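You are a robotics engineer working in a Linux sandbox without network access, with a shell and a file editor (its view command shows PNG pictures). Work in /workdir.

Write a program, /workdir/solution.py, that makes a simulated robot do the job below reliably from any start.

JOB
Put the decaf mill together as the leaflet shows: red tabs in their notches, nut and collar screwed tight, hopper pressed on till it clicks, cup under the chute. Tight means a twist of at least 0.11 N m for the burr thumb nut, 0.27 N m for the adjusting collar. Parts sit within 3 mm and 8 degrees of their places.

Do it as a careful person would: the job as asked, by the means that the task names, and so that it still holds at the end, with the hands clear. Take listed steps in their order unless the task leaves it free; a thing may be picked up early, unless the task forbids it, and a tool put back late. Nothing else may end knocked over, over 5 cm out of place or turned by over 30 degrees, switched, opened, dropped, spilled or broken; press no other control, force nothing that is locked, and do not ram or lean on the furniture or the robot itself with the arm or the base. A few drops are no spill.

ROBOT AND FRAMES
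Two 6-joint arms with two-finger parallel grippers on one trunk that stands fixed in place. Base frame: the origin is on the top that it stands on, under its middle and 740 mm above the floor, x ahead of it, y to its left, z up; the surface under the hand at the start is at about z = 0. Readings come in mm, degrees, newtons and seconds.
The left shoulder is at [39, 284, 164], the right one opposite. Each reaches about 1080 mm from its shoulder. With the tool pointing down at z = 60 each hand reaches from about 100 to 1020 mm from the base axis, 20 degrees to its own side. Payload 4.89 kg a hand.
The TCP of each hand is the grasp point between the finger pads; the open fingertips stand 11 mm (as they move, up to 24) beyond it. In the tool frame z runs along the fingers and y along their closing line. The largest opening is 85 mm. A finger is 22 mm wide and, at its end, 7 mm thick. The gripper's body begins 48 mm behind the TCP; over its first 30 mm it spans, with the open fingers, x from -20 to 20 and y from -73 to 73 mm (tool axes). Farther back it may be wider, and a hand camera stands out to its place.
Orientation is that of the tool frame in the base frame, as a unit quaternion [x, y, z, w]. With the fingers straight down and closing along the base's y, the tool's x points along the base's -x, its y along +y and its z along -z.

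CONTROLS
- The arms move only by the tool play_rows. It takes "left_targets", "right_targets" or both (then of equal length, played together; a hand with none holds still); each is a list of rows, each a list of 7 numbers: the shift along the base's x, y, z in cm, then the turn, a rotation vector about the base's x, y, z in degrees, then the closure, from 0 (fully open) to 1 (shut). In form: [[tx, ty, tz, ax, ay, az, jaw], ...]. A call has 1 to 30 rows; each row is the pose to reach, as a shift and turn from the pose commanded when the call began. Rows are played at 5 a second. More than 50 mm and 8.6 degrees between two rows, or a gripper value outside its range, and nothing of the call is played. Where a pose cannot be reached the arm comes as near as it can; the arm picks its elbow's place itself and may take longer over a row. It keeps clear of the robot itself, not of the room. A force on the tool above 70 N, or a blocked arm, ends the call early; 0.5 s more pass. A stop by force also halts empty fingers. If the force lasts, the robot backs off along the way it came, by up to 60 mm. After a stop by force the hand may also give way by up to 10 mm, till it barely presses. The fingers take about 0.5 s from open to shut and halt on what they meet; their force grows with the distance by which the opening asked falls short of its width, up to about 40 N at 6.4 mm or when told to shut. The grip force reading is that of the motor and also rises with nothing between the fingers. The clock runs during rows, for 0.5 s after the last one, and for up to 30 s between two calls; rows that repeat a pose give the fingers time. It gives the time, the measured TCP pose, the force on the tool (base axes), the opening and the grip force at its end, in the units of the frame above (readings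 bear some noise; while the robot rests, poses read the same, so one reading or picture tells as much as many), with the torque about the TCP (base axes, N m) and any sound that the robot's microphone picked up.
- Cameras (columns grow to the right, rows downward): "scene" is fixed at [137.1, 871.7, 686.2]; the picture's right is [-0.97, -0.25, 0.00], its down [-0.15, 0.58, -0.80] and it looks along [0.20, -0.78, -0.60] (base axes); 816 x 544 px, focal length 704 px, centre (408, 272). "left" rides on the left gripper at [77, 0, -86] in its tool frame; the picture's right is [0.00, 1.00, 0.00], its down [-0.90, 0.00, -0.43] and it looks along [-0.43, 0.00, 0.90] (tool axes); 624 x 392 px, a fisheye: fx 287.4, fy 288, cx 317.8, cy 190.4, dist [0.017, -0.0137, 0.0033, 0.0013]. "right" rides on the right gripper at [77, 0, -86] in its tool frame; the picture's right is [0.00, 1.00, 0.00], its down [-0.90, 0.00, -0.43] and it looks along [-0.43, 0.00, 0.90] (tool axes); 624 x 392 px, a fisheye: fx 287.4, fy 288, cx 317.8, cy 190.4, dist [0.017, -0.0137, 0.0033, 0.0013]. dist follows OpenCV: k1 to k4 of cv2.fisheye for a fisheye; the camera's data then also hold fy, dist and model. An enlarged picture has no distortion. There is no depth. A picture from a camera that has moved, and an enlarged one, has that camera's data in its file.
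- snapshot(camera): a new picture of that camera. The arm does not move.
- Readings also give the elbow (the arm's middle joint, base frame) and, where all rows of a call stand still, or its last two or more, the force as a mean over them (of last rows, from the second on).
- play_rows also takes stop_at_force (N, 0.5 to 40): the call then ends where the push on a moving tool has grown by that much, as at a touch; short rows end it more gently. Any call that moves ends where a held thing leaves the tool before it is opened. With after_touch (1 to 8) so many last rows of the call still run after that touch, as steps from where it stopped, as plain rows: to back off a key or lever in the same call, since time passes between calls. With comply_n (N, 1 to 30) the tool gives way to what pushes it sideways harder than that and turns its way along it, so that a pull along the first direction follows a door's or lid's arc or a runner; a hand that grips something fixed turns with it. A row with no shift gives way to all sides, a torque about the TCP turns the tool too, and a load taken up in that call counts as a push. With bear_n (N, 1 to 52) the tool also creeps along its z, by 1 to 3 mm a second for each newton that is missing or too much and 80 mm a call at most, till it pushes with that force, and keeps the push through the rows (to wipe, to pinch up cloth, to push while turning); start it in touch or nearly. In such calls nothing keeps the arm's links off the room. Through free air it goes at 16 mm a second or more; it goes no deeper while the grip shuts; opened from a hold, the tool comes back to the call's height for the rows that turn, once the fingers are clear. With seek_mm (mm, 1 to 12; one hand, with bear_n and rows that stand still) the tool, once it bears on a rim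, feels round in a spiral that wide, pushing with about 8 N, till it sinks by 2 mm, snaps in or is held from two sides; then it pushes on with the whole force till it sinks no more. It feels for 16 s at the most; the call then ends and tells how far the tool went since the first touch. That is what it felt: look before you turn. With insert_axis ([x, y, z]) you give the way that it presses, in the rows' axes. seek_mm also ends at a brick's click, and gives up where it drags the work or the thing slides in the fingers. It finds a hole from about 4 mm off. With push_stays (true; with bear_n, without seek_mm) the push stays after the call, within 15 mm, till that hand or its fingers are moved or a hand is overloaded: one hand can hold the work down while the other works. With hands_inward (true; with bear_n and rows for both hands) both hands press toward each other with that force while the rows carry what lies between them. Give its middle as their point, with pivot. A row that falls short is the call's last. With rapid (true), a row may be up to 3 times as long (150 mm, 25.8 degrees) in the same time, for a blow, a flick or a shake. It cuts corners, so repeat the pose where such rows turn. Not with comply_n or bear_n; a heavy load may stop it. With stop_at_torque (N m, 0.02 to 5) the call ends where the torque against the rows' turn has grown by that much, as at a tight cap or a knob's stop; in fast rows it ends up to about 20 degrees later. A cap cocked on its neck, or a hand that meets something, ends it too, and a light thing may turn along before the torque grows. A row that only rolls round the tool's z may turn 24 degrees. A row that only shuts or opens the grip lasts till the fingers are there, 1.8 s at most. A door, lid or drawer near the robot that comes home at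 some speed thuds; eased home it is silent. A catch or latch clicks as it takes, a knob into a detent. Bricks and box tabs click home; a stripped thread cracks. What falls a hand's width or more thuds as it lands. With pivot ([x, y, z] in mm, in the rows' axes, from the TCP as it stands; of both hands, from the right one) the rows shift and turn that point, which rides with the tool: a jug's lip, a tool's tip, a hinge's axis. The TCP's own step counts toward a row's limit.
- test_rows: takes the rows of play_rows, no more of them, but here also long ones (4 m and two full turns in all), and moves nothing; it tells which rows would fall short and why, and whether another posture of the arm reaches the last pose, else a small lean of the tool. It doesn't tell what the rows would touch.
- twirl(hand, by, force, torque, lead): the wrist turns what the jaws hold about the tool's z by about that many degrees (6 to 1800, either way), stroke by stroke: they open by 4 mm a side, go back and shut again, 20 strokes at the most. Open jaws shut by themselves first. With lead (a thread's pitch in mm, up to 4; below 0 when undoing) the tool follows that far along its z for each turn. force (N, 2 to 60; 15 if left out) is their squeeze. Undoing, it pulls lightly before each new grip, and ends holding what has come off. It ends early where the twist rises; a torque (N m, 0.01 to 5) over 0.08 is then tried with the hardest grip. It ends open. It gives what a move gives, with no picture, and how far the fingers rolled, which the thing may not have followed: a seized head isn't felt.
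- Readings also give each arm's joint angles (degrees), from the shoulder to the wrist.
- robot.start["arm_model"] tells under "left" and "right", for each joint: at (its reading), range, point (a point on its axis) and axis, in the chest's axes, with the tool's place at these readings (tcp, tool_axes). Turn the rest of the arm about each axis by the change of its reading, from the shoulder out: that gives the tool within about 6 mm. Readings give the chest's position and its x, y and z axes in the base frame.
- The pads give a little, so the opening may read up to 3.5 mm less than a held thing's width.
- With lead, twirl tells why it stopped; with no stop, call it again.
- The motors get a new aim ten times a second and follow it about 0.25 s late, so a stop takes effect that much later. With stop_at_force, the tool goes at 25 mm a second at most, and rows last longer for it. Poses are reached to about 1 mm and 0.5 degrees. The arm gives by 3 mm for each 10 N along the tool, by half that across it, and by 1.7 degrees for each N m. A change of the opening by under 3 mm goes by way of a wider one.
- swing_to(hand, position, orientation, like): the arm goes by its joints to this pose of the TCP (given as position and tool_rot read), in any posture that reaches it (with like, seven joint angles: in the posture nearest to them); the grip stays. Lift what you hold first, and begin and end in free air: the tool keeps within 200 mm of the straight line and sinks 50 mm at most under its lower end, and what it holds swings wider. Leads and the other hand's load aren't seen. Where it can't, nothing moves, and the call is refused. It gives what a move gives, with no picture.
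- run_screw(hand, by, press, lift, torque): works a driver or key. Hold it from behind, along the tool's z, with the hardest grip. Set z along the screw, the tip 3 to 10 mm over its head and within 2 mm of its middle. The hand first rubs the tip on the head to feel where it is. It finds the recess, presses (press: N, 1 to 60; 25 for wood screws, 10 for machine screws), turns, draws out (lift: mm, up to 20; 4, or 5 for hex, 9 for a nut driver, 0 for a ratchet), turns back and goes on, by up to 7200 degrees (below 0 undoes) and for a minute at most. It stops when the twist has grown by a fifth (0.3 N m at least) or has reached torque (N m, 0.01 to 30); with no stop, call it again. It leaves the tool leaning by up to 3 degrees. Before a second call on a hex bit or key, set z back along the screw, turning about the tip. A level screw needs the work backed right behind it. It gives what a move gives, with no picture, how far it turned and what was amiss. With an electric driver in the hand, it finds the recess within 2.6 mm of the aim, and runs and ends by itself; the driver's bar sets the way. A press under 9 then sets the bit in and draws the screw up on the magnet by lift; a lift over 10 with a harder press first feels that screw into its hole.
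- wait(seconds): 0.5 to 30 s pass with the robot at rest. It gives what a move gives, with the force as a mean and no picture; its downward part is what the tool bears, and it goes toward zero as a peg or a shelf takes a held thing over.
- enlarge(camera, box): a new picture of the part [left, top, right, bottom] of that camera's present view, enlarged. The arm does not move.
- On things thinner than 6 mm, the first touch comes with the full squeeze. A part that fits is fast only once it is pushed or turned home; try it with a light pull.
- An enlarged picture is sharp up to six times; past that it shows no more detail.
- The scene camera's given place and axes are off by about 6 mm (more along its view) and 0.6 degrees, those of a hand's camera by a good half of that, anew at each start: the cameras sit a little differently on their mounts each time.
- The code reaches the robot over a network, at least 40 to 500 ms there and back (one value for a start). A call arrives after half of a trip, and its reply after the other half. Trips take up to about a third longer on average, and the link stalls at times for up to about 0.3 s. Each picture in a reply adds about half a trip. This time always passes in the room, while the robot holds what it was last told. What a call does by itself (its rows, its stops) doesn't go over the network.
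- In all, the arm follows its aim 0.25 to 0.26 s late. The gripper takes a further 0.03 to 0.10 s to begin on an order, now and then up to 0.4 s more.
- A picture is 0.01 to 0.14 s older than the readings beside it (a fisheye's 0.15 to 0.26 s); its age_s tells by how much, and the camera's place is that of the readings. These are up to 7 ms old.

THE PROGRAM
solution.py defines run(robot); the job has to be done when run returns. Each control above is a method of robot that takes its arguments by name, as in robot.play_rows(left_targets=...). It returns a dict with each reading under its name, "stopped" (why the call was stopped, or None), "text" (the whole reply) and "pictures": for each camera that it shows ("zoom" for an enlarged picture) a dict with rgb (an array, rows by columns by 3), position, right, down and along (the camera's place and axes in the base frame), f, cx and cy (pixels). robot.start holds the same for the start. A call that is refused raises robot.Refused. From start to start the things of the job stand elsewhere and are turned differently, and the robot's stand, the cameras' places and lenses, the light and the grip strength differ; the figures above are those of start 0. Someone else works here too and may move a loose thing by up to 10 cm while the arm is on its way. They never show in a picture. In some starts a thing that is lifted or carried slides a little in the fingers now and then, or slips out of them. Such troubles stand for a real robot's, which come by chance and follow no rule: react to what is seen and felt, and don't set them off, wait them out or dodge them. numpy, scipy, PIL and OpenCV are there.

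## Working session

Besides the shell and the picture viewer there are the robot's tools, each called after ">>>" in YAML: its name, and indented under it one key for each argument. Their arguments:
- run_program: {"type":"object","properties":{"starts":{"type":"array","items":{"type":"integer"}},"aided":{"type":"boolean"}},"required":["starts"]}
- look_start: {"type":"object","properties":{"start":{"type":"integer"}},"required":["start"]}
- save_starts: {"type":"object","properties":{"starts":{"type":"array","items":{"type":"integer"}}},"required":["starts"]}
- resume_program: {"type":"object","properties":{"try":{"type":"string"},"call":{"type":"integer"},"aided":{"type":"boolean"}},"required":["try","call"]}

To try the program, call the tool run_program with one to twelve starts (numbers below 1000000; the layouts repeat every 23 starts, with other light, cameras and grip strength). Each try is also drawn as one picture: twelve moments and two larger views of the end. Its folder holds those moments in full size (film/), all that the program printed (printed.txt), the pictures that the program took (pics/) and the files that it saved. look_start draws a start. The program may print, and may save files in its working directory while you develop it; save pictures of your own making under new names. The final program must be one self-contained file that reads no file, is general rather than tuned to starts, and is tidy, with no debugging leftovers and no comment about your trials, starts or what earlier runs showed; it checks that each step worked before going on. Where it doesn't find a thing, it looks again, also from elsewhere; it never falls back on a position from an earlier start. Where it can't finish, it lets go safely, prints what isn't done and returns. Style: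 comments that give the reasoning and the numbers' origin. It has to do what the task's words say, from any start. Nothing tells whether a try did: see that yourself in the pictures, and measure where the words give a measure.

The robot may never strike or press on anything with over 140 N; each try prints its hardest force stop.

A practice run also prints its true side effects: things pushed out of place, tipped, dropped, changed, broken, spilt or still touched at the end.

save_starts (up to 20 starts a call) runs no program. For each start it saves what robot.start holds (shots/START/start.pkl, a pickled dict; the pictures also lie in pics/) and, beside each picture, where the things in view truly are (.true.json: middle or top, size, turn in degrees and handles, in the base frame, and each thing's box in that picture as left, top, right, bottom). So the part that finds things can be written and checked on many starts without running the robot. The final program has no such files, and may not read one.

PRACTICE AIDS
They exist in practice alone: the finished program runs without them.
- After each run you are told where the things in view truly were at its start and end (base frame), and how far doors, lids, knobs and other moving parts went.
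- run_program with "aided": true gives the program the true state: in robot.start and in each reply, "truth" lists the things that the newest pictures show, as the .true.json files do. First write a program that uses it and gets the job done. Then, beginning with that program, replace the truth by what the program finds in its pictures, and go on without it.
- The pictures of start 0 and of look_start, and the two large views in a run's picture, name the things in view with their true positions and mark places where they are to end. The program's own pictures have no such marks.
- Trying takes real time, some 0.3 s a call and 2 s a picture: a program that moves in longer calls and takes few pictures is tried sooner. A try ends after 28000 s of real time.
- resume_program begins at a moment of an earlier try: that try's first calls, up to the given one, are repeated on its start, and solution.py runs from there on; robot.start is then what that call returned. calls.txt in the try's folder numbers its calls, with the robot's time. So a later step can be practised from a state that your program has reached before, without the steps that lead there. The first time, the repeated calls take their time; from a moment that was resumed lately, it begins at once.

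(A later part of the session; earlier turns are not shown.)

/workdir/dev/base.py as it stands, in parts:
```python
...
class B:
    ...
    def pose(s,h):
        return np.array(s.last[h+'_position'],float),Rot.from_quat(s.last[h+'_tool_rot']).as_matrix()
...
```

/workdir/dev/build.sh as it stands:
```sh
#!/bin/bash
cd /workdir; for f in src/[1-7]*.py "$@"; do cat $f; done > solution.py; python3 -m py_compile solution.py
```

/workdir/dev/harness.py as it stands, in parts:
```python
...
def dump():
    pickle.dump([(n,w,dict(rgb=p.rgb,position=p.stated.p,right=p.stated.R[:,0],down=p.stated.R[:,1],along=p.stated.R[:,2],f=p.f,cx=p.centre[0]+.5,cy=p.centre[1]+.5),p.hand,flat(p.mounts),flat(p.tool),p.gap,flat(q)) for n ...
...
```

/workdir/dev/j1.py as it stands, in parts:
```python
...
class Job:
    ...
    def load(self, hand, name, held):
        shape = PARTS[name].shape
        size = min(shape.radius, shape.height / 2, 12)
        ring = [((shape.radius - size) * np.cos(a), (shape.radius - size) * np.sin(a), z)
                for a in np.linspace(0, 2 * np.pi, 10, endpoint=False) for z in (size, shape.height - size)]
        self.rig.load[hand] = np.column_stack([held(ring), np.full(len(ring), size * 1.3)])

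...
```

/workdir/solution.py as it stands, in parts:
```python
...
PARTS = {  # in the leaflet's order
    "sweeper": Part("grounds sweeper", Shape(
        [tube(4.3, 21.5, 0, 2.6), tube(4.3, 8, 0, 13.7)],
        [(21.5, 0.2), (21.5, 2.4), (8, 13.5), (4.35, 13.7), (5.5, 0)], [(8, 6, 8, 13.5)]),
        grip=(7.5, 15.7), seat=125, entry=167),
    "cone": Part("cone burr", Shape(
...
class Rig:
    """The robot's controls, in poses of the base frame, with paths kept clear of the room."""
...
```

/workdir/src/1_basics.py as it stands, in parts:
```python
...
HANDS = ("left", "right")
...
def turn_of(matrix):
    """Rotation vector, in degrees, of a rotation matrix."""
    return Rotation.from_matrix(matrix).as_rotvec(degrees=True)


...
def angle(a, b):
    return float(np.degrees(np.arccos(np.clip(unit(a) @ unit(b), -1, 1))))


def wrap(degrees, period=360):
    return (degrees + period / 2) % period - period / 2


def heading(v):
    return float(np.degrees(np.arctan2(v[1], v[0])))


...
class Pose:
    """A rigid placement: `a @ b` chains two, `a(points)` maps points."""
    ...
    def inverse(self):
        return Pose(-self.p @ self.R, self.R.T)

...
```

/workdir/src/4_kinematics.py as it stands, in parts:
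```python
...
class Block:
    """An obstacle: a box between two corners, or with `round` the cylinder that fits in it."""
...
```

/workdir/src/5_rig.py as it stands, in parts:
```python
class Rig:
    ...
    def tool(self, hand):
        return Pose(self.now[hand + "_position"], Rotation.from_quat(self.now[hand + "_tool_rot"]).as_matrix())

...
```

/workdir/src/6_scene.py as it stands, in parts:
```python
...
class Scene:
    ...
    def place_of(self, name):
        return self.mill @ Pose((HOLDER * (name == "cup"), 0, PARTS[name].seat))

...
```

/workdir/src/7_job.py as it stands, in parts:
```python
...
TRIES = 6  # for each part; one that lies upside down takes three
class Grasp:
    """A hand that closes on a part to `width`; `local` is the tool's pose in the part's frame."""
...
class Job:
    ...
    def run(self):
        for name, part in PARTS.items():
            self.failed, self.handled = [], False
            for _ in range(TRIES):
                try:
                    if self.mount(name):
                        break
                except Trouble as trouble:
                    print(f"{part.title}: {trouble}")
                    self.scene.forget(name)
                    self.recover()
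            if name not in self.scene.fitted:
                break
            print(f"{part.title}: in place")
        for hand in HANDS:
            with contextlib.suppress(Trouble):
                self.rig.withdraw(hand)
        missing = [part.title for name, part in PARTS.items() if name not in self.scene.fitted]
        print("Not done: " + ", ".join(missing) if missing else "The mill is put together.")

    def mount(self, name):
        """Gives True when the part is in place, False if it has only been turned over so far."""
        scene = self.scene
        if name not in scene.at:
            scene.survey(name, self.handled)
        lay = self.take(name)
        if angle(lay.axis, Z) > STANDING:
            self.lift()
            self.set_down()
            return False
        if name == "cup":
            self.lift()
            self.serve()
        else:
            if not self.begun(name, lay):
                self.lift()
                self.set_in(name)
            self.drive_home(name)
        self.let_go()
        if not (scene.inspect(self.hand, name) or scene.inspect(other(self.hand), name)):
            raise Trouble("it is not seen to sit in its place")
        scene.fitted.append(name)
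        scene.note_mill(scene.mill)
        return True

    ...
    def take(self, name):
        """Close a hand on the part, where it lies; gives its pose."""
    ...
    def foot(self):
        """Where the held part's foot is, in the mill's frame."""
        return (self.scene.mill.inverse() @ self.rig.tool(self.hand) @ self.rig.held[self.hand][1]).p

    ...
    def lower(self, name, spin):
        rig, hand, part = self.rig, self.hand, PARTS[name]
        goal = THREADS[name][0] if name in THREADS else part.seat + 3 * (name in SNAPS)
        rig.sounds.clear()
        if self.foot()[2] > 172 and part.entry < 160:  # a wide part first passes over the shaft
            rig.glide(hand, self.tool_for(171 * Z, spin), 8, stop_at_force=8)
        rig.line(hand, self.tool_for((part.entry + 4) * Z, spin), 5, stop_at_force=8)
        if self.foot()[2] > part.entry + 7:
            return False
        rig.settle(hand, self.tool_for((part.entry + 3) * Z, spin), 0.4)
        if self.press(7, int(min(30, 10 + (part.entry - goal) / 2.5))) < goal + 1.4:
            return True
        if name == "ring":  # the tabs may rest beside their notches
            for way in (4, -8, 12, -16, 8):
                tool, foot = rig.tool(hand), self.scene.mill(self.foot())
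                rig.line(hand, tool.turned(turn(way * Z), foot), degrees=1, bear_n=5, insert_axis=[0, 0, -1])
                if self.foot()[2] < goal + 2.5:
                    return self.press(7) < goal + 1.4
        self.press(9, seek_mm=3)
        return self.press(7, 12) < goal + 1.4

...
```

```bash
cd /workdir && cat dev/harness.py dev/lib.py dev/p2.py; ls runs | tail -5; ls
```

```text
import pickle,os,json,glob,sys,time
np.set_printoptions(precision=2,suppress=True,linewidth=170)
KEEP=[]
SHORT={'decaf mill':'mill','grounds sweeper':'sweeper','cone burr':'cone','burr thumb nut':'nut','ring burr':'ring','adjusting collar':'collar','hopper seal':'seal','small hopper':'hopper','small hopper lid':'lid','grounds cup':'cup','mill leaflet':'leaflet','mill parts board':'b1','mill fittings board':'b2'}
def start_number(): return int(os.getcwd().split('_start')[1].split('_')[0])
def truth_of(n):
    T={}
    for f in glob.glob(f'/workdir/shots/{n%23}/pics/*.true.json'):
        for t in json.load(open(f))['things']:
            if t['name'] in SHORT: T[SHORT[t['name']]]=t
    return T
def flat(o):
    if isinstance(o,Pose): return ('P',o.p,o.R)
    if isinstance(o,Block): return ('B',flat(o.local),o.half,o.round)
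    if isinstance(o,dict): return {k:flat(v) for k,v in o.items() if k!='rgb'}
    if isinstance(o,list): return [flat(v) for v in o]
    if isinstance(o,tuple): return ('T',[flat(v) for v in o])
    return o
def unflat(o):
    if isinstance(o,tuple):
        if o[0]=='P': return Pose(o[1],o[2])
        if o[0]=='T': return tuple(unflat(v) for v in o[1])
        b=Block.__new__(Block); b.local,b.half,b.round=unflat(o[1]),o[2],o[3]; return b
    if isinstance(o,dict): return {k:unflat(v) for k,v in o.items()}
    if isinstance(o,list): return [unflat(v) for v in o]
    return o
class Counting:
    def __init__(s,robot,n=0): s.r,s.n,s.start=robot,n,robot.start
    def __getattr__(s,k):
        f=getattr(s.r,k)
        def g(**a):
            s.n+=1; return f(**a)
        return g
def checkpoint(job,tag,**extra):
    job.rig.call('wait',seconds=.5)
    print(f'== {tag}: call {job.rig.robot.n} t={job.rig.now["clock"]}')
    pickle.dump(flat(dict(job={k:v for k,v in vars(job).items() if k!='rig'},rig={k:v for k,v in vars(job.rig).items() if k not in('robot','now','random')},n=job.rig.robot.n,extra=extra)),open(f'cp_{tag}.pkl','wb'))
    dump()
def dump():
    pickle.dump([(n,w,dict(rgb=p.rgb,position=p.stated.p,right=p.stated.R[:,0],down=p.stated.R[:,1],along=p.stated.R[:,2],f=p.f,cx=p.centre[0]+.5,cy=p.centre[1]+.5),p.hand,flat(p.mounts),flat(p.tool),p.gap,flat(q)) for n,w,p,q in KEEP],open('keep.pkl','wb'))
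def restore(robot,path):
    d=unflat(pickle.load(open(path,'rb'))); job=Job.__new__(Job); vars(job).update(d['job']); rig=job.rig=Rig.__new__(Rig); vars(rig).update(d['rig'])
    rig.robot=Counting(robot,d['n']); rig.now=robot.start; rig.random=np.random.default_rng(0); return job,d['extra']
def true_survey(job):
    T=truth_of(start_number()); O=Pose(); L=T['leaflet']['centre']
    job.rig.room['walls']=[Block(O,(L[0]+112,-2000,-100),(2000,2000,3000)),Block(O,(-2000,-2000,-100),(2000,-670,3000))]
    job.rig.room['leaflet']=[Block(Pose([L[0],L[1],0]),(-100+k*25,-215,0),(100,215,35*k+35)) for k in range(8)]
    m=T['mill']; job.note('mill',Pose([*m['centre'][:2],0],turn((m['yaw']-90)*Z))@Pose([-34,0,0]))
    for n,p in PARTS.items():
        if n not in T: continue
        t=T[n]; job.note(n,Pose([*t['centre'][:2],t['foot_top_z'][0]],turn((t['yaw']+90)*Z)))
def tr(rig,key): return [(t['centre'],t['yaw'],t['tilt']) for t in rig.now.get('truth',[]) if key==t['name']]
def extra(rig): return [l for l in rig.now['text'].split('\n') if not l.startswith(('left','right','chest','clock','truth'))]
import sys,glob,json,pickle,time,os
for f in sorted(glob.glob('/workdir/src/[1-7]*.py')): exec(compile(open(f).read(),f,'exec'))
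np.set_printoptions(precision=2,suppress=True,linewidth=170)
_CAM=Pose([77,0,-86],Rotation.from_matrix(np.column_stack([[0,1,0],[-0.903,0,-0.4295],[-0.4295,0,0.903]])).as_matrix())
def loadpic(path,hand,mounts,gap=85):
    c=json.load(open(path[:-4]+'.json')); c['rgb']=cv2.imread(path)[:,:,::-1].copy()
    p=Picture(c,hand,mounts,None,gap); p.tool=p.stated@_CAM.inverse(); p.name=path; return p
def draw(pic,items,gamma=.7,size=None):
    im=(255*(pic.rgb[:,:,::-1]/255.)**gamma).astype(np.uint8).copy()
    for it in items:
        shape,pose=it[:2]; m=Match(pic,shape,pose,.6,it[2] if len(it)>2 else ()); g,w,pts,_=m.misfit(pose,.25)
        for u,k in zip(pic.project(pts)[0],w): cv2.circle(im,(int(u[0]*8),int(u[1]*8)),12,(0,255,0) if k>.4 else (0,0,255),-1,cv2.LINE_AA,3)
    return im if size is None else cv2.resize(im,(size,size),interpolation=cv2.INTER_AREA)
def sheet(path,ims,cols):
    ims=list(ims); ims+=[ims[0]*0]*(-len(ims)%cols)
    cv2.imwrite(path,np.vstack([np.hstack(ims[i:i+cols]) for i in range(0,len(ims),cols)]),[1,92])
def refine_dims(groups,shape,reach=.8):
    """groups: list of (pictures,pose,covers). prints suggested dr,dz per rim / dy,dz per line, with support"""
    data={}
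    for pics,pose,cov in groups:
        for p in pics:
            m=Match(p,shape,pose,reach,cov); g,w,pts,sl=m.misfit(pose,reach*.5); sl=sl@pose.R; w2=m.misfit(pose,.25)[1]
            rad=unit(m.local*[1,1,0])
            for n in np.unique(m.numbers):
                k=m.numbers==n
                if len(shape.rims)<=n<len(shape.rims)+len(shape.lines): J=sl[k]
                else: J=np.column_stack([np.sum(sl[k]*rad[k],1),sl[k,2]])
                data.setdefault(n,[]).append((J,g[k],w[k],w2[k]))
    al=shape.rims+shape.lines+shape.walls
    for n in sorted(data):
        J,g,w,w2=(np.concatenate(x) for x in zip(*data[n]))
        d=np.linalg.solve(J.T@(J*w[:,None])+np.eye(J.shape[1])*.5,J.T@(g*w)); print(n,al[n],'n',len(g),'sup %.2f'%w2.mean(),'d',d)
def solve_dims(make,d,groups,reaches,calibrate=True,spread=[10,10,.01,.01,.01,.01],free=None):
    """joint-ish alternation: dims by numeric gradient incl. pose+mount. groups: list of [pics,pose,covers]"""
    keys=free or list(d)
    for reach in reaches:
        S=make(**d); mounts=groups[0][0][0].mounts
        n=len(keys); N=n+12+6*len(groups); A=np.zeros((N,N)); b=np.zeros(N)
        A[:n,:n]=np.eye(n)/3**2
        for hi,h in enumerate(HANDS):
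            st=1/np.array([3,3,3,.4,.4,.4])**2*(1 if calibrate else 1e8); k=n+6*hi; A[k:k+6,k:k+6]=np.diag(st)
            if calibrate: b[k:k+6]=-st*np.r_[mounts[h].p,turn_of(mounts[h].R)]
        Sd=[make(**{**d,k:d[k]+.01}) for k in keys]
        for gi,(pics,pose,cov) in enumerate(groups):
            k0=n+12+6*gi; A[k0:k0+6,k0:k0+6]=np.diag(1/np.array(spread)**2)
            for p in pics:
                m=Match(p,S,pose,reach,cov); g,w,pts,sl=m.misfit(pose,reach*.4); J=np.zeros((len(g),N)); sll=sl@pose.R; rad=unit(m.local*[1,1,0])
                nr,nl=len(S.rims),len(S.lines)
                for j,S2 in enumerate(Sd):
                    for e in np.unique(m.numbers):
                        k=m.numbers==e
                        if e<nr: dr,dz=(np.array(S2.rims[e])-S.rims[e])/.01; J[k,j]=np.sum(sll[k]*(rad[k]*dr+Z*dz),1)
                        elif e<nr+nl:
                            L=np.array(S.lines[e-nr],float); D=(np.array(S2.lines[e-nr],float)-L)/.01; t=((m.local[k]-L[0])@(L[1]-L[0])/norm(L[1]-L[0])**2)[:,None]
                            J[k,j]=np.sum(sll[k]*(D[0]*(1-t)+D[1]*t),1)
                        else:
                            L=np.array(S.walls[e-nr-nl],float); D=(np.array(S2.walls[e-nr-nl])-L)/.01; t=((m.local[k,2]-L[1])/(L[3]-L[1]))[:,None]
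                            dd=D[:2]*(1-t)+D[2:]*t; J[k,j]=np.sum(sll[k]*(rad[k]*dd[:,:1]+Z*dd[:,1:]),1)
                J[:,k0:k0+3]=sl; J[:,k0+3:k0+6]=np.radians(np.cross(pts-pose.p,sl)); e=p.eye; k=n+6*HANDS.index(p.hand)
                J[:,k:k+3]=-sl@e.R; J[:,k+3:k+6]=-np.radians(np.cross(pts-e.p,sl))@e.R
                w=w*min(1,60/max(1,len(g)))/max(reach*.3,m.grain)**2; A+=J.T@(J*w[:,None]); b+=J.T@(g*w)
        x=np.linalg.solve(A,b)
        for j,k in enumerate(keys): d[k]=d[k]+x[j]
        for hi,h in enumerate(HANDS): c=x[n+6*hi:n+6*hi+6]; mounts[h]=mounts[h]@Pose(c[:3],turn(c[3:]))
        for gi,G in enumerate(groups): c=x[n+12+6*gi:n+18+6*gi]; G[1]=Pose(G[1].p+c[:3],turn(c[3:])@G[1].R)
    print({k:round(float(v),2) for k,v in d.items()})
    return make(**d)

SHORT={'decaf mill':'mill','grounds sweeper':'sweeper','cone burr':'cone','burr thumb nut':'nut','ring burr':'ring','adjusting collar':'collar','hopper seal':'seal','small hopper':'hopper','small hopper lid':'lid','grounds cup':'cup','mill leaflet':'leaflet','mill parts board':'b1','mill fittings board':'b2'}
def truth_of(n):
    T={}
    for f in glob.glob(f'/workdir/shots/{n%23}/pics/*.true.json'):
        d=json.load(open(f))
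        for t in (d if isinstance(d,list) else d.get('things',d)):
            if t['name'] in SHORT: T[SHORT[t['name']]]=t
    return T
exec(open('/workdir/dev/harness.py').read())
def kept(run):
    out=[]
    for n,w,d,h,m,t,g,q in pickle.load(open(glob.glob(f'/workdir/runs/{run}*/keep.pkl')[0],'rb')): out.append((n,w,Picture(d,h,unflat(m),unflat(t),g),unflat(q)))
    return out
def shape_of(n): return SEAT if n=='mill' else PARTS[n].shape
def show_kept(run,sel=lambda n,w:True,cols=6,size=330,marks=True,out='/workdir/view/a.jpg'):
    ims=[]
    for n,w,p,q in kept(run):
        if sel(n,w):
            im=draw(p,[(shape_of(n),q)] if marks else [],size=size); cv2.putText(im,f'{n} {w}'[:30],(3,14),0,.5,(255,255,0),1); ims.append(im)
    sheet(out,ims,cols)
def data020(s):
    K=kept(f'020_start{s}'); T=pickle.load(open(f'/workdir/runs/020_start{s}/truth.pkl','rb')); c=unflat(pickle.load(open('/workdir/dev/mounts020.pkl','rb'))[s])
    for k in K: k[2].mounts=c['mounts']
    return K,T,c['mill']
S020=(0,4,5,6,10,12,17,22)
ALL=sorted((int(d.split('start')[1]),d.split('/')[-1]) for r in('020','021','022') for d in glob.glob(f'/workdir/runs/{r}_start*') if not(r=='022' and int(d.split('start')[1])>23))
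def survey(s):
    run=dict(ALL)[s]; K=[k for k in kept(run+'/..'+'/'+run+'/')[:8]] if False else None
    out=[]; M={h:Pose() for h in HANDS}
    for n,w,d,h,m,t,g,q in pickle.load(open(f'/workdir/runs/{run}/keep.pkl','rb'))[:8]:
        p=Picture(d,h,M,unflat(t),g); p.joints=w; out.append(p)
    T=pickle.load(open(f'/workdir/runs/{run}/truth.pkl','rb'))
    for k,v in truth_of(s).items(): T.setdefault(k,v)
    return out,T

SEAT=mill_shape()
def true_mill(T): m=T['mill']; return Pose([*m['centre'][:2],0],turn((m['yaw']-90)*Z))@Pose([-34,0,0])
class FakeRobot:
    start=pickle.load(open('/workdir/shots/14/start.pkl','rb'))
def fake_scene(P):
    rig=Rig(FakeRobot()); sc=Scene(rig); it=iter(P); rig.mounts=P[0].mounts
    rig.travel=rig.grip=lambda *a,**k:None
    def enl(h,box):
        p=next(it); rig.joints=lambda a:np.array(p.joints[a]); return p
    rig.enlarge=enl; sc.mishaps=0
    return sc
def layout_job(s):
    D={**pickle.load(open('/workdir/dev/layouts0.pkl','rb')),**pickle.load(open('/workdir/dev/layouts1.pkl','rb'))}; d=unflat(D[s]); T=d['T']
    job=Job(FakeRobot()); sc=job.scene; rig=job.rig; sc.leaflet=d['leaflet']; sc.boards=d['boards']
    rig.room['leaflet']=[Block(sc.leaflet@FACE,*FACE_BOX)]; rig.fence(sc.leaflet.p[0]+205); sc.note_mill(true_mill(T)); rig.floor=95
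    for n,part in PARTS.items():
        t=T[n]; a=d['at'][n].axis if n in d['at'] else Z; tl=np.radians(t['tilt']); B=min(sc.slabs()[1:3],key=lambda b:abs(b.distance(np.array(t['centre'])*[1,1,0]+Z*4))); l=B.local(t['centre']); k=np.argmax(np.abs(l[:2])-B.half[:2]); h=B.local.R[k]*np.sign(l[k]); a=h*np.sin(tl)+Z*np.cos(tl)
        R=swing(Z,a)@turn((t['yaw']+90)*Z); sc.note(n,Pose(np.array(t['centre'])-R@part.middle,R))
    return job,T
exec(open('/workdir/dev/lib.py').read())
for s in range(int(sys.argv[1]),23,2):
    job,T=layout_job(s); sc=job.scene; out=[]; t=time.time()
    for n in PARTS:
        try:
            g=job.choose_grasp(n); tool,back=g.on(sc.at[n],sc.slabs()); way=job.approach(n,tool)
            room=job.rig.rate(g.hand,way,carried=hand_balls(g.opening),partner=False,floor=-15,ignore=(n,)).min()
            try: v=len(sc.viewpoints(g.hand,sc.at[n](PARTS[n].skin),(180,215,250,300),(0,-18),(n,))[0])
            except Trouble: v=0
            out.append(f'{n[:3]}:{g.hand[0]}'+(f' room{room:.0f}' if room<8 else '')+(f' back{back}' if back>0 else '')+(f' views{v}' if v<15 else '')+(f' lean{angle(g.local.axis,-Z):.0f}' if angle(g.local.axis,-Z)>1 else ' aside' if norm(g.local.p[:2])>1 else ''))
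        except Trouble as e: out.append(f'{n}:FAIL')
        sc.forget(n); sc.fitted.append(n); sc.note_mill(sc.mill)
    print(s,' | '.join(out),round(time.time()-t),flush=True)
022_start29
022_start35
022_start40
023_start14
023_start20
__pycache__
dev
pics
runs
shots
solution.py
src
start0
view
```

```bash
cd /workdir; ls runs/023_start14; head -30 runs/023_start14/calls.txt; cat > dev/trace.py <<'EOF'


import pickle,os,json,glob,sys,time,functools,traceback
np.set_printoptions(precision=1,suppress=True,linewidth=200)
SHORT={'decaf mill':'mill','grounds sweeper':'sweeper','cone burr':'cone','burr thumb nut':'nut','ring burr':'ring','adjusting collar':'collar','hopper seal':'seal','small hopper':'hopper','small hopper lid':'lid','grounds cup':'cup','mill leaflet':'leaflet','mill parts board':'b1','mill fittings board':'b2'}
TR=dict(n=0,depth=0,truth={},stack=[],keep=[],clock=0,job=None)
LOG=open('log.txt','w')
def log(*a): print(f"{TR['n']:4d} {TR['clock']:6.1f} "+'  '*TR['depth']+' '.join(map(str,a)),file=LOG,flush=True)
def flat(o):
    if isinstance(o,Pose): return ('P',o.p,o.R)
    if isinstance(o,Block): return ('B',flat(o.local),o.half,o.round)
    if isinstance(o,Grasp): return ('G',flat(vars(o)))
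    if isinstance(o,dict): return {k:flat(v) for k,v in o.items() if k!='rgb'}
    if isinstance(o,list): return [flat(v) for v in o]
    if isinstance(o,tuple): return ('T',[flat(v) for v in o])
    return o
def unflat(o):
    if isinstance(o,tuple):
        if o[0]=='P': return Pose(o[1],o[2])
        if o[0]=='T': return tuple(unflat(v) for v in o[1])
        if o[0]=='G': g=Grasp.__new__(Grasp); vars(g).update(unflat(o[1])); return g
        b=Block.__new__(Block); b.local,b.half,b.round=unflat(o[1]),o[2],o[3]; return b
    if isinstance(o,dict): return {k:unflat(v) for k,v in o.items()}
    if isinstance(o,list): return [unflat(v) for v in o]
    return o
class Tracing:
    def __init__(s,robot): s.r,s.start,s.Refused=robot,robot.start,robot.Refused; s.seen(robot.start)
    def seen(s,r):
        TR['clock']=r.get('clock',TR['clock'])
        for t in r.get('truth') or []:
            if t['name'] in SHORT: TR['truth'][SHORT[t['name']]]=dict(t,n=TR['n'])
    def __getattr__(s,k):
        f=getattr(s.r,k)
        def g(**a):
            try: r=f(**a)
            except s.Refused as e: log('!! REFUSED',k,e); raise
            TR['n']+=1; s.seen(r)
            if k!='enlarge':
                h='left' if 'left_targets' in a or a.get('hand')=='left' else 'right' if k!='wait' else (TR['job'].hand or 'right')
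                rows=a.get(h+'_targets',[]); opt={x:y for x,y in a.items() if 'targets' not in x and x not in('hand','insert_axis')}
                ex=[l for l in r['text'].split('\n') if not l.startswith(('left_','right_','chest','clock','truth','stopped','pictures','The ')) and l.strip()]
                log('.',k[:5],h[0],len(rows),opt or '','p',np.array(r[h+'_position']),'F',np.array(r[h+'_force']),'gap',r[h+'_finger_gap'],'STOP '+r['stopped'] if r['stopped'] else '',' | '.join(ex)[:260])
            return r
        return g
def versus(name,pose):
    t=TR['truth'].get(name)
    s=f'{name} foot {pose.p} tilt {angle(pose.axis,Z):.1f}'
    if name=='mill':
        s=f'mill {pose.p} head {heading(pose.R[:,0]):.1f}'
        return s+(f" err {(pose([34,0,0])-t['centre'])[:2]} dyaw {wrap(heading(pose.R[:,0])-t['yaw']+90):.1f}" if t else '')
    if t: s+=f" err {pose(PARTS[name].middle)-t['centre']} truetilt {t['tilt']} age {TR['n']-t['n']}"+(f" dyaw {wrap(heading(pose.R[:,1])-t['yaw'],180):.1f}" if name=='ring' else '')
    return s
def traced(cls,name,after=None):
    f=getattr(cls,name)
    @functools.wraps(f)
    def g(self,*a,**k):
        log('>',name,*[x for x in a if isinstance(x,(str,int,float,bool,np.integer))]); TR['depth']+=1; TR['stack'].append(name); t=time.process_time()
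        try:
            r=f(self,*a,**k)
            if after: log('=',after(self,r,*a),f'[{time.process_time()-t:.1f}s]')
            return r
        except Trouble as e: log('!! Trouble',e); raise
        finally: TR['depth']-=1; TR['stack'].pop()
    setattr(cls,name,g)
_fit=fit
def fit(pictures,shape,*a,**k):
    r=_fit(pictures,shape,*a,**k); TR.setdefault('fits',[]).append((r.support,r.pose)); return r
def fits():
    s=' '.join(f'{x:.2f}' for x,_ in TR.get('fits',[])[-6:]); TR['fits']=[]; return 'sup '+s
_enlarge=Rig.enlarge
def enlarge(self,hand,box):
    p=_enlarge(self,hand,box); j=TR['job']
    TR['keep'].append(dict(n=TR['n'],why='/'.join(TR['stack']),part=TR.get('part'),jpg=cv2.imencode('.jpg',p.rgb[:,:,::-1],[1,96])[1],hand=hand,stated=flat(p.stated),f=p.f,centre=p.centre,mounts=flat(p.mounts),tool=flat(p.tool),gap=p.gap,
        joints={h:self.joints(h) for h in HANDS},held=flat(self.held[hand]),mill=flat(j.scene.mill),at=flat(j.scene.at),fitted=list(j.scene.fitted),truth=dict(TR['truth'])))
    log('. zoom',hand[0],len(TR['keep'])-1); return p
Rig.enlarge=enlarge
def held_text(j):
    n,h=j.rig.held[j.hand]; return f'held {h.p} axis {h.axis*100} | '+versus(n,j.rig.tool(j.hand)@h)
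traced(Scene,'survey',lambda s,r,*a:'\n'.join([versus('mill',s.mill)+f' boards {len(s.boards)}']+[' '*24+versus(n,p) for n,p in s.at.items()]))
traced(Scene,'calibrate',lambda s,r,h:f'mount {s.rig.mounts[h].p} {turn_of(s.rig.mounts[h].R)*10}/10 '+versus('mill',s.mill)+' '+fits())
traced(Scene,'examine',lambda s,r,h,n:versus(n,s.at[n])+' '+fits())
traced(Scene,'confirm',lambda s,r,h,n,p:versus(n,s.at[n])+' '+fits())
traced(Scene,'look_at_mill',lambda s,r,h:versus('mill',s.mill)+' '+fits())
traced(Scene,'inspect',lambda s,r,h,n:f'{r} '+' '.join(f'{x:.2f}:{(s.place_of(n).inverse()@p).p}/{angle(p.axis,Z):.1f}' for x,p in TR['fits'][-3:])+fits()[:0]+' true '+versus(n,s.place_of(n)))
traced(Scene,'find_on_mill',lambda s,r,n:(versus(n,s.at[n]) if r else 'none')+' '+fits())
traced(Job,'choose_grasp',lambda j,g,*a:f'{g.hand} local {g.local.p} lean {angle(g.local.axis,-Z):.0f} merit {g.merit:.1f}')
traced(Job,'take',lambda j,r,n:held_text(j))
traced(Job,'look_in_hand',lambda j,r:held_text(j)+' '+fits())
traced(Job,'lower',lambda j,r,*a:f'{r} foot {j.foot()}')
traced(Job,'press',lambda j,r,*a:f'foot {j.foot()}')
traced(Job,'drive_home',lambda j,r,*a:f'foot {j.foot()} {j.rig.sounds}')
traced(Job,'serve',lambda j,r,*a:f'foot {j.foot()}')
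for _n in('lift','let_go','set_down','set_in','recover'): traced(Job,_n)
for _n in('make_way','withdraw'): traced(Rig,_n)
_mount=Job.mount
def mount(self,name):
    TR['part']=name; tag=f"{name}{TR['n']}"
    if 'rig' in vars(self) and TR['n']:
        pickle.dump(flat(dict(job={k:v for k,v in vars(self).items() if k not in('rig','scene')},scene={k:v for k,v in vars(self.scene).items() if k!='rig'},
            rig={k:v for k,v in vars(self.rig).items() if k not in('robot','now','random')},n=TR['n'],truth=TR['truth'])),open(f'cp_{tag}.pkl','wb'))
    log('=====',tag); return _mount(self,name)
Job.mount=mount
RESUME=None
def run(robot):
    robot=Tracing(robot)
    if RESUME:
        d=unflat(pickle.load(open(RESUME,'rb'))); job=Job.__new__(Job); vars(job).update(d['job']); rig=job.rig=Rig.__new__(Rig); vars(rig).update(d['rig'])
        rig.robot,rig.now,rig.random=robot,robot.start,np.random.default_rng(0); sc=job.scene=Scene.__new__(Scene); vars(sc).update(d['scene']); sc.rig=rig; TR['n']=d['n']; TR['truth']={**d['truth'],**TR['truth']}
    else: job=Job(robot)
    TR['job']=job
    try: job.run()
    except BaseException: log(traceback.format_exc()); raise
    finally: pickle.dump(TR['keep'],open('keep.pkl','wb')); log('END')
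EOF
python3 - <<'EOF'
import re
p='/workdir/src/7_job.py'; s=open(p).read()
s=s.replace('''        for name, part in PARTS.items():
            self.failed, self.handled = [], False
            for _ in range(TRIES):''','''        for name, part in PARTS.items():
            if name in self.scene.fitted:
                continue
            self.failed, self.handled = [], False
            for _ in range(TRIES):''')
s=s.replace('''        lay = self.take(name)
''','''        lay = self.take(name)
        self.rig.sounds.clear()
''').replace('''        rig.sounds.clear()
        if self.foot()[2] > 172''','''        if self.foot()[2] > 172''')
open(p,'w').write(s)
EOF
(timeout 550 python3 dev/p2.py 0 > /tmp/p20.txt 2>&1 &  timeout 550 python3 dev/p2.py 1 > /tmp/p21.txt 2>&1; wait; cat /tmp/p20.txt /tmp/p21.txt | sort -n)
```

```text
calls.txt
film
film.png
guard.pkl
pics
printed.txt
solution.py
1 3.0 s play_rows
2 3.4 s test_rows
3 3.7 s test_rows
4 4.0 s test_rows
5 4.4 s test_rows
6 4.7 s test_rows
7 5.0 s test_rows
8 5.4 s test_rows
9 5.7 s test_rows
10 6.1 s test_rows
11 6.4 s test_rows
12 6.7 s test_rows
13 7.1 s test_rows
14 7.4 s test_rows
15 7.8 s test_rows
16 8.1 s test_rows
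17 8.4 s test_rows
18 8.7 s test_rows
19 9.2 s test_rows
20 9.5 s test_rows
21 9.9 s test_rows
22 10.3 s test_rows
23 10.7 s test_rows
24 11.0 s test_rows
25 11.3 s test_rows
26 11.7 s test_rows
27 12.0 s test_rows
28 12.4 s test_rows
29 12.7 s test_rows
30 13.0 s test_rows
0 swe:l | con:l | nut:l | rin:r | col:l | sea:r | hop:r | lid:r | cup:r lean18 12
1 swe:r | con:l | nut:r | rin:l | col:l | sea:l lean28 | hop:r | lid:l | cup:r lean18 21
2 swe:l | con:l | nut:l | rin:r | col:l | sea:l | hop:r | lid:r | cup:r lean18 12
3 swe:l | con:r lean14 | nut:r | rin:l | col:l | sea:r | hop:r | lid:l | cup:r lean18 19
4 swe:l | con:l | nut:r | rin:l | col:l | sea:r | hop:r | lid:r aside | cup:l lean18 11
5 swe:r | con:l lean42 | nut:l | rin:l | col:l | sea:l | hop:r | lid:r | cup:r lean18 24
6 swe:r | con:l | nut:r | rin:l | col:l | sea:r | hop:r | lid:l | cup:r lean18 27
7 swe:l | con:r | nut:r | rin:l | col:r | sea:l | hop:r | lid:r | cup:r lean18 14
8 swe:l | con:l room8 aside | nut:l | rin:r | col:l | sea:r | hop:r | lid:l | cup:r lean18 11
9 swe:r | con:l | nut:l | rin:r | col:r | sea:r | hop:r | lid:r | cup:r lean18 16
10 swe:r | con:l | nut:r back1.0 lean152 | rin:r | col:l | sea:r | hop:r | lid:l | cup:r lean18 11
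11 swe:r lean14 | con:l | nut:l back1.0 lean152 | rin:l | col:l | sea:r | hop:r | lid:l | cup:l lean18 25
12 swe:r | con:l | nut:l room6 | rin:r | col:r | sea:r | hop:r | lid:l | cup:r lean18 26
13 swe:l | con:l | nut:l lean14 | rin:l | col:l | sea:r | hop:r | lid:r | cup:r lean18 19
14 swe:l | con:l | nut:l aside | rin:l | col:l | sea:r | hop:r | lid:r | cup:r lean18 20
15 swe:l lean28 | con:l | nut:l | rin:r | col:l | sea:r | hop:r | lid:r | cup:r lean18 21
16 swe:r | con:l | nut:r | rin:l | col:l | sea:r | hop:l | lid:r | cup:l lean18 23
17 swe:r lean14 | con:r | nut:l | rin:l | col:r | sea:r lean14 | hop:r | lid:l | cup:l lean18 18
18 swe:l | con:l | nut:l | rin:r | col:l | sea:r | hop:r | lid:l | cup:r lean18 16
19 swe:r | con:r | nut:r | rin:l | col:l | sea:r | hop:r | lid:r | cup:r lean18 22
20 swe:l | con:r | nut:l | rin:r | col:l | sea:l | hop:r | lid:l | cup:r lean18 15
21 swe:l | con:l | nut:l | rin:r | col:l | sea:r | hop:l | lid:r | cup:r lean18 9
22 swe:l | con:l back2.5 lean14 | nut:l | rin:r | col:r | sea:r | hop:l | lid:r | cup:r lean18 17
```

```bash
cd /workdir
dev/build.sh dev/trace.py && echo ok
```

```text
ok
```

>>> run_program:
  starts: [14,0,10]
  aided: true

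```text
start 14: the program ran to its end; ended at 1033 s after 368 calls; force stops 0; side effects: none; picture: runs/024_start14/film.png
truly, at the start (base frame, mm): decaf mill middle [350.0, 0.0, 84.0], turned -102.0 degrees; grounds sweeper middle [141.0, 50.0, 7.0], turned 11.0 degrees; cone burr middle [323.0, 204.0, 17.0], turned 83.0 degrees; ring burr middle [295.0, 263.0, 26.0], turned -176.0 degrees; hopper seal middle [314.0, -130.0, 13.0], turned -35.0 degrees; small hopper lid middle [157.0, -158.0, 14.0], turned 135.0 degrees; grounds cup middle [310.0, -226.0, 36.0], turned 73.0 degrees; burr thumb nut middle [307.0, 101.0, 7.0], turned -101.0 degrees; adjusting collar middle [391.0, 260.0, 17.0], turned -94.0 degrees; small hopper middle [153.0, -36.0, 36.0], turned -94.0 degrees; mill leaflet middle [601.0, 329.0, 133.0], turned -90.0 degrees; mill fittings board middle [340.0, -200.0, 4.0], turned -90.0 degrees; mill parts board middle [340.0, 220.0, 4.0], turned -90.0 degrees
truly, at the end (base frame, mm): decaf mill middle [349.0, 0.0, 84.0], turned -102.0 degrees; grounds sweeper middle [383.0, -8.0, 132.0], turned 6.0 degrees; cone burr middle [383.0, -7.0, 148.0], turned 71.0 degrees; ring burr middle [383.0, -8.0, 149.0], turned 78.0 degrees; hopper seal middle [384.0, -8.0, 151.0], turned -33.0 degrees; small hopper lid middle [157.0, -158.0, 14.0], turned 135.0 degrees; grounds cup middle [310.0, -226.0, 36.0], turned 73.0 degrees; burr thumb nut middle [383.0, -7.0, 164.0], turned -64.0 degrees; adjusting collar middle [383.0, -7.0, 138.0], turned -143.0 degrees; small hopper middle [153.0, -36.0, 36.0], turned -94.0 degrees; mill leaflet middle [601.0, 329.0, 133.0], turned -90.0 degrees; mill parts board middle [340.0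, 220.0, 4.0], turned -90.0 degrees; mill fittings board middle [340.0, -200.0, 4.0], turned -90.0 degrees
grounds sweeper: in place
cone burr: in place
burr thumb nut: in place
ring burr: in place
adjusting collar: in place
hopper seal: it is not seen to sit in its place
hopper seal: the hopper seal is not where it was
hopper seal: the hopper seal is not where it was
hopper seal: the hopper seal is not where it was
hopper seal: the hopper seal is not where it was
hopper seal: the hopper seal is not where it was
Not done: hopper seal, small hopper, small hopper lid, grounds cup

start 0: the program ran to its end; ended at 1183 s after 601 calls; force stops 0; side effects: none; picture: runs/024_start0/film.png
truly, at the start (base frame, mm): decaf mill middle [324.0, 3.0, 84.0], turned -92.0 degrees; grounds sweeper middle [179.0, 43.0, 7.0], turned 26.0 degrees; cone burr middle [475.0, -1.0, 9.0], turned 179.0 degrees; ring burr middle [262.0, 344.0, 23.0], turned -69.0 degrees; hopper seal middle [222.0, -146.0, 13.0], turned 176.0 degrees; small hopper lid middle [538.0, -98.0, 14.0], turned -64.0 degrees; grounds cup middle [359.0, -170.0, 36.0], turned 172.0 degrees; burr thumb nut middle [346.0, 317.0, 15.0], turned -89.0 degrees; adjusting collar middle [410.0, 335.0, 15.0], turned -180.0 degrees; small hopper middle [480.0, -249.0, 41.0], turned -48.0 degrees; mill leaflet middle [612.0, 332.0, 133.0], turned -91.0 degrees; mill parts board middle [340.0, 220.0, 4.0], turned -90.0 degrees; mill fittings board middle [338.0, -177.0, 4.0], turned -89.0 degrees
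truly, at the end (base frame, mm): decaf mill middle [325.0, 3.0, 84.0], turned -91.0 degrees; grounds sweeper middle [359.0, 3.0, 132.0], turned 56.0 degrees; cone burr middle [359.0, 3.0, 148.0], turned -77.0 degrees; ring burr middle [296.0, 175.0, 26.0], turned -65.0 degrees; hopper seal middle [222.0, -146.0, 13.0], turned 176.0 degrees; small hopper lid middle [538.0, -98.0, 14.0], turned -64.0 degrees; grounds cup middle [359.0, -170.0, 36.0], turned 172.0 degrees; burr thumb nut middle [359.0, 3.0, 164.0], turned -147.0 degrees; adjusting collar middle [410.0, 335.0, 15.0], turned -180.0 degrees; small hopper middle [480.0, -249.0, 41.0], turned -48.0 degrees; mill parts board middle [340.0, 220.0, 4.0], turned -90.0 degrees; mill leaflet middle [612.0, 332.0, 133.0], turned -91.0 degrees; mill fittings board middle [338.0, -177.0, 4.0], turned -89.0 degrees
grounds sweeper: in place
cone burr: in place
burr thumb nut: in place
ring burr: it does not go into its place
ring burr: it does not go into its place
ring burr: it does not go into its place
ring burr: it does not go into its place
ring burr: it does not go into its place
ring burr: it does not go into its place
Not done: ring burr, adjusting collar, hopper seal, small hopper, small hopper lid, grounds cup

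start 10: the program ran to its end; ended at 506 s after 238 calls; force stops 0; side effects: none; picture: runs/024_start10/film.png
truly, at the start (base frame, mm): decaf mill middle [340.0, -22.0, 84.0], turned -87.0 degrees; grounds sweeper middle [198.0, -36.0, 7.0], turned -90.0 degrees; cone burr middle [394.0, 286.0, 14.0], turned 139.0 degrees; ring burr middle [225.0, 326.0, 18.0], turned -111.0 degrees; hopper seal middle [411.0, -305.0, 13.0], turned 95.0 degrees; small hopper lid middle [219.0, -389.0, 18.0], turned 76.0 degrees; grounds cup middle [486.0, -167.0, 32.0], turned 45.0 degrees; burr thumb nut middle [185.0, -168.0, 7.0], turned 116.0 degrees; adjusting collar middle [116.0, 160.0, 9.0], turned 61.0 degrees; small hopper middle [374.0, -202.0, 44.0], turned -58.0 degrees; mill fittings board middle [340.0, -250.0, 4.0], turned -90.0 degrees; mill leaflet middle [612.0, 272.0, 133.0], turned -92.0 degrees; mill parts board middle [340.0, 170.0, 4.0], turned -90.0 degrees
truly, at the end (base frame, mm): decaf mill middle [340.0, -22.0, 84.0], turned -87.0 degrees; grounds sweeper middle [374.0, -20.0, 132.0], turned -102.0 degrees; cone burr middle [374.0, -20.0, 148.0], turned 21.0 degrees; ring burr middle [225.0, 326.0, 18.0], turned -111.0 degrees; hopper seal middle [411.0, -305.0, 13.0], turned 95.0 degrees; small hopper lid middle [219.0, -389.0, 18.0], turned 76.0 degrees; grounds cup middle [486.0, -167.0, 32.0], turned 45.0 degrees; burr thumb nut middle [374.0, -20.0, 172.0], turned -40.0 degrees; adjusting collar middle [116.0, 160.0, 9.0], turned 61.0 degrees; small hopper middle [374.0, -202.0, 44.0], turned -58.0 degrees; mill fittings board middle [340.0, -250.0, 4.0], turned -90.0 degrees; mill leaflet middle [612.0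, 272.0, 133.0], turned -92.0 degrees; mill parts board middle [340.0, 170.0, 4.0], turned -90.0 degrees
grounds sweeper: in place
cone burr: in place
burr thumb nut: the left hand was held up on its way (stopped in row 2 (left hand): the force on the tool changed by as much as was asked; the commanded pose now lies on the row's line, as far along as the tool got)
burr thumb nut: no hand can get at it
burr thumb nut: no hand can get at it
burr thumb nut: no hand can get at it
Not done: burr thumb nut, ring burr, adjusting collar, hopper seal, small hopper, small hopper lid, grounds cup
```

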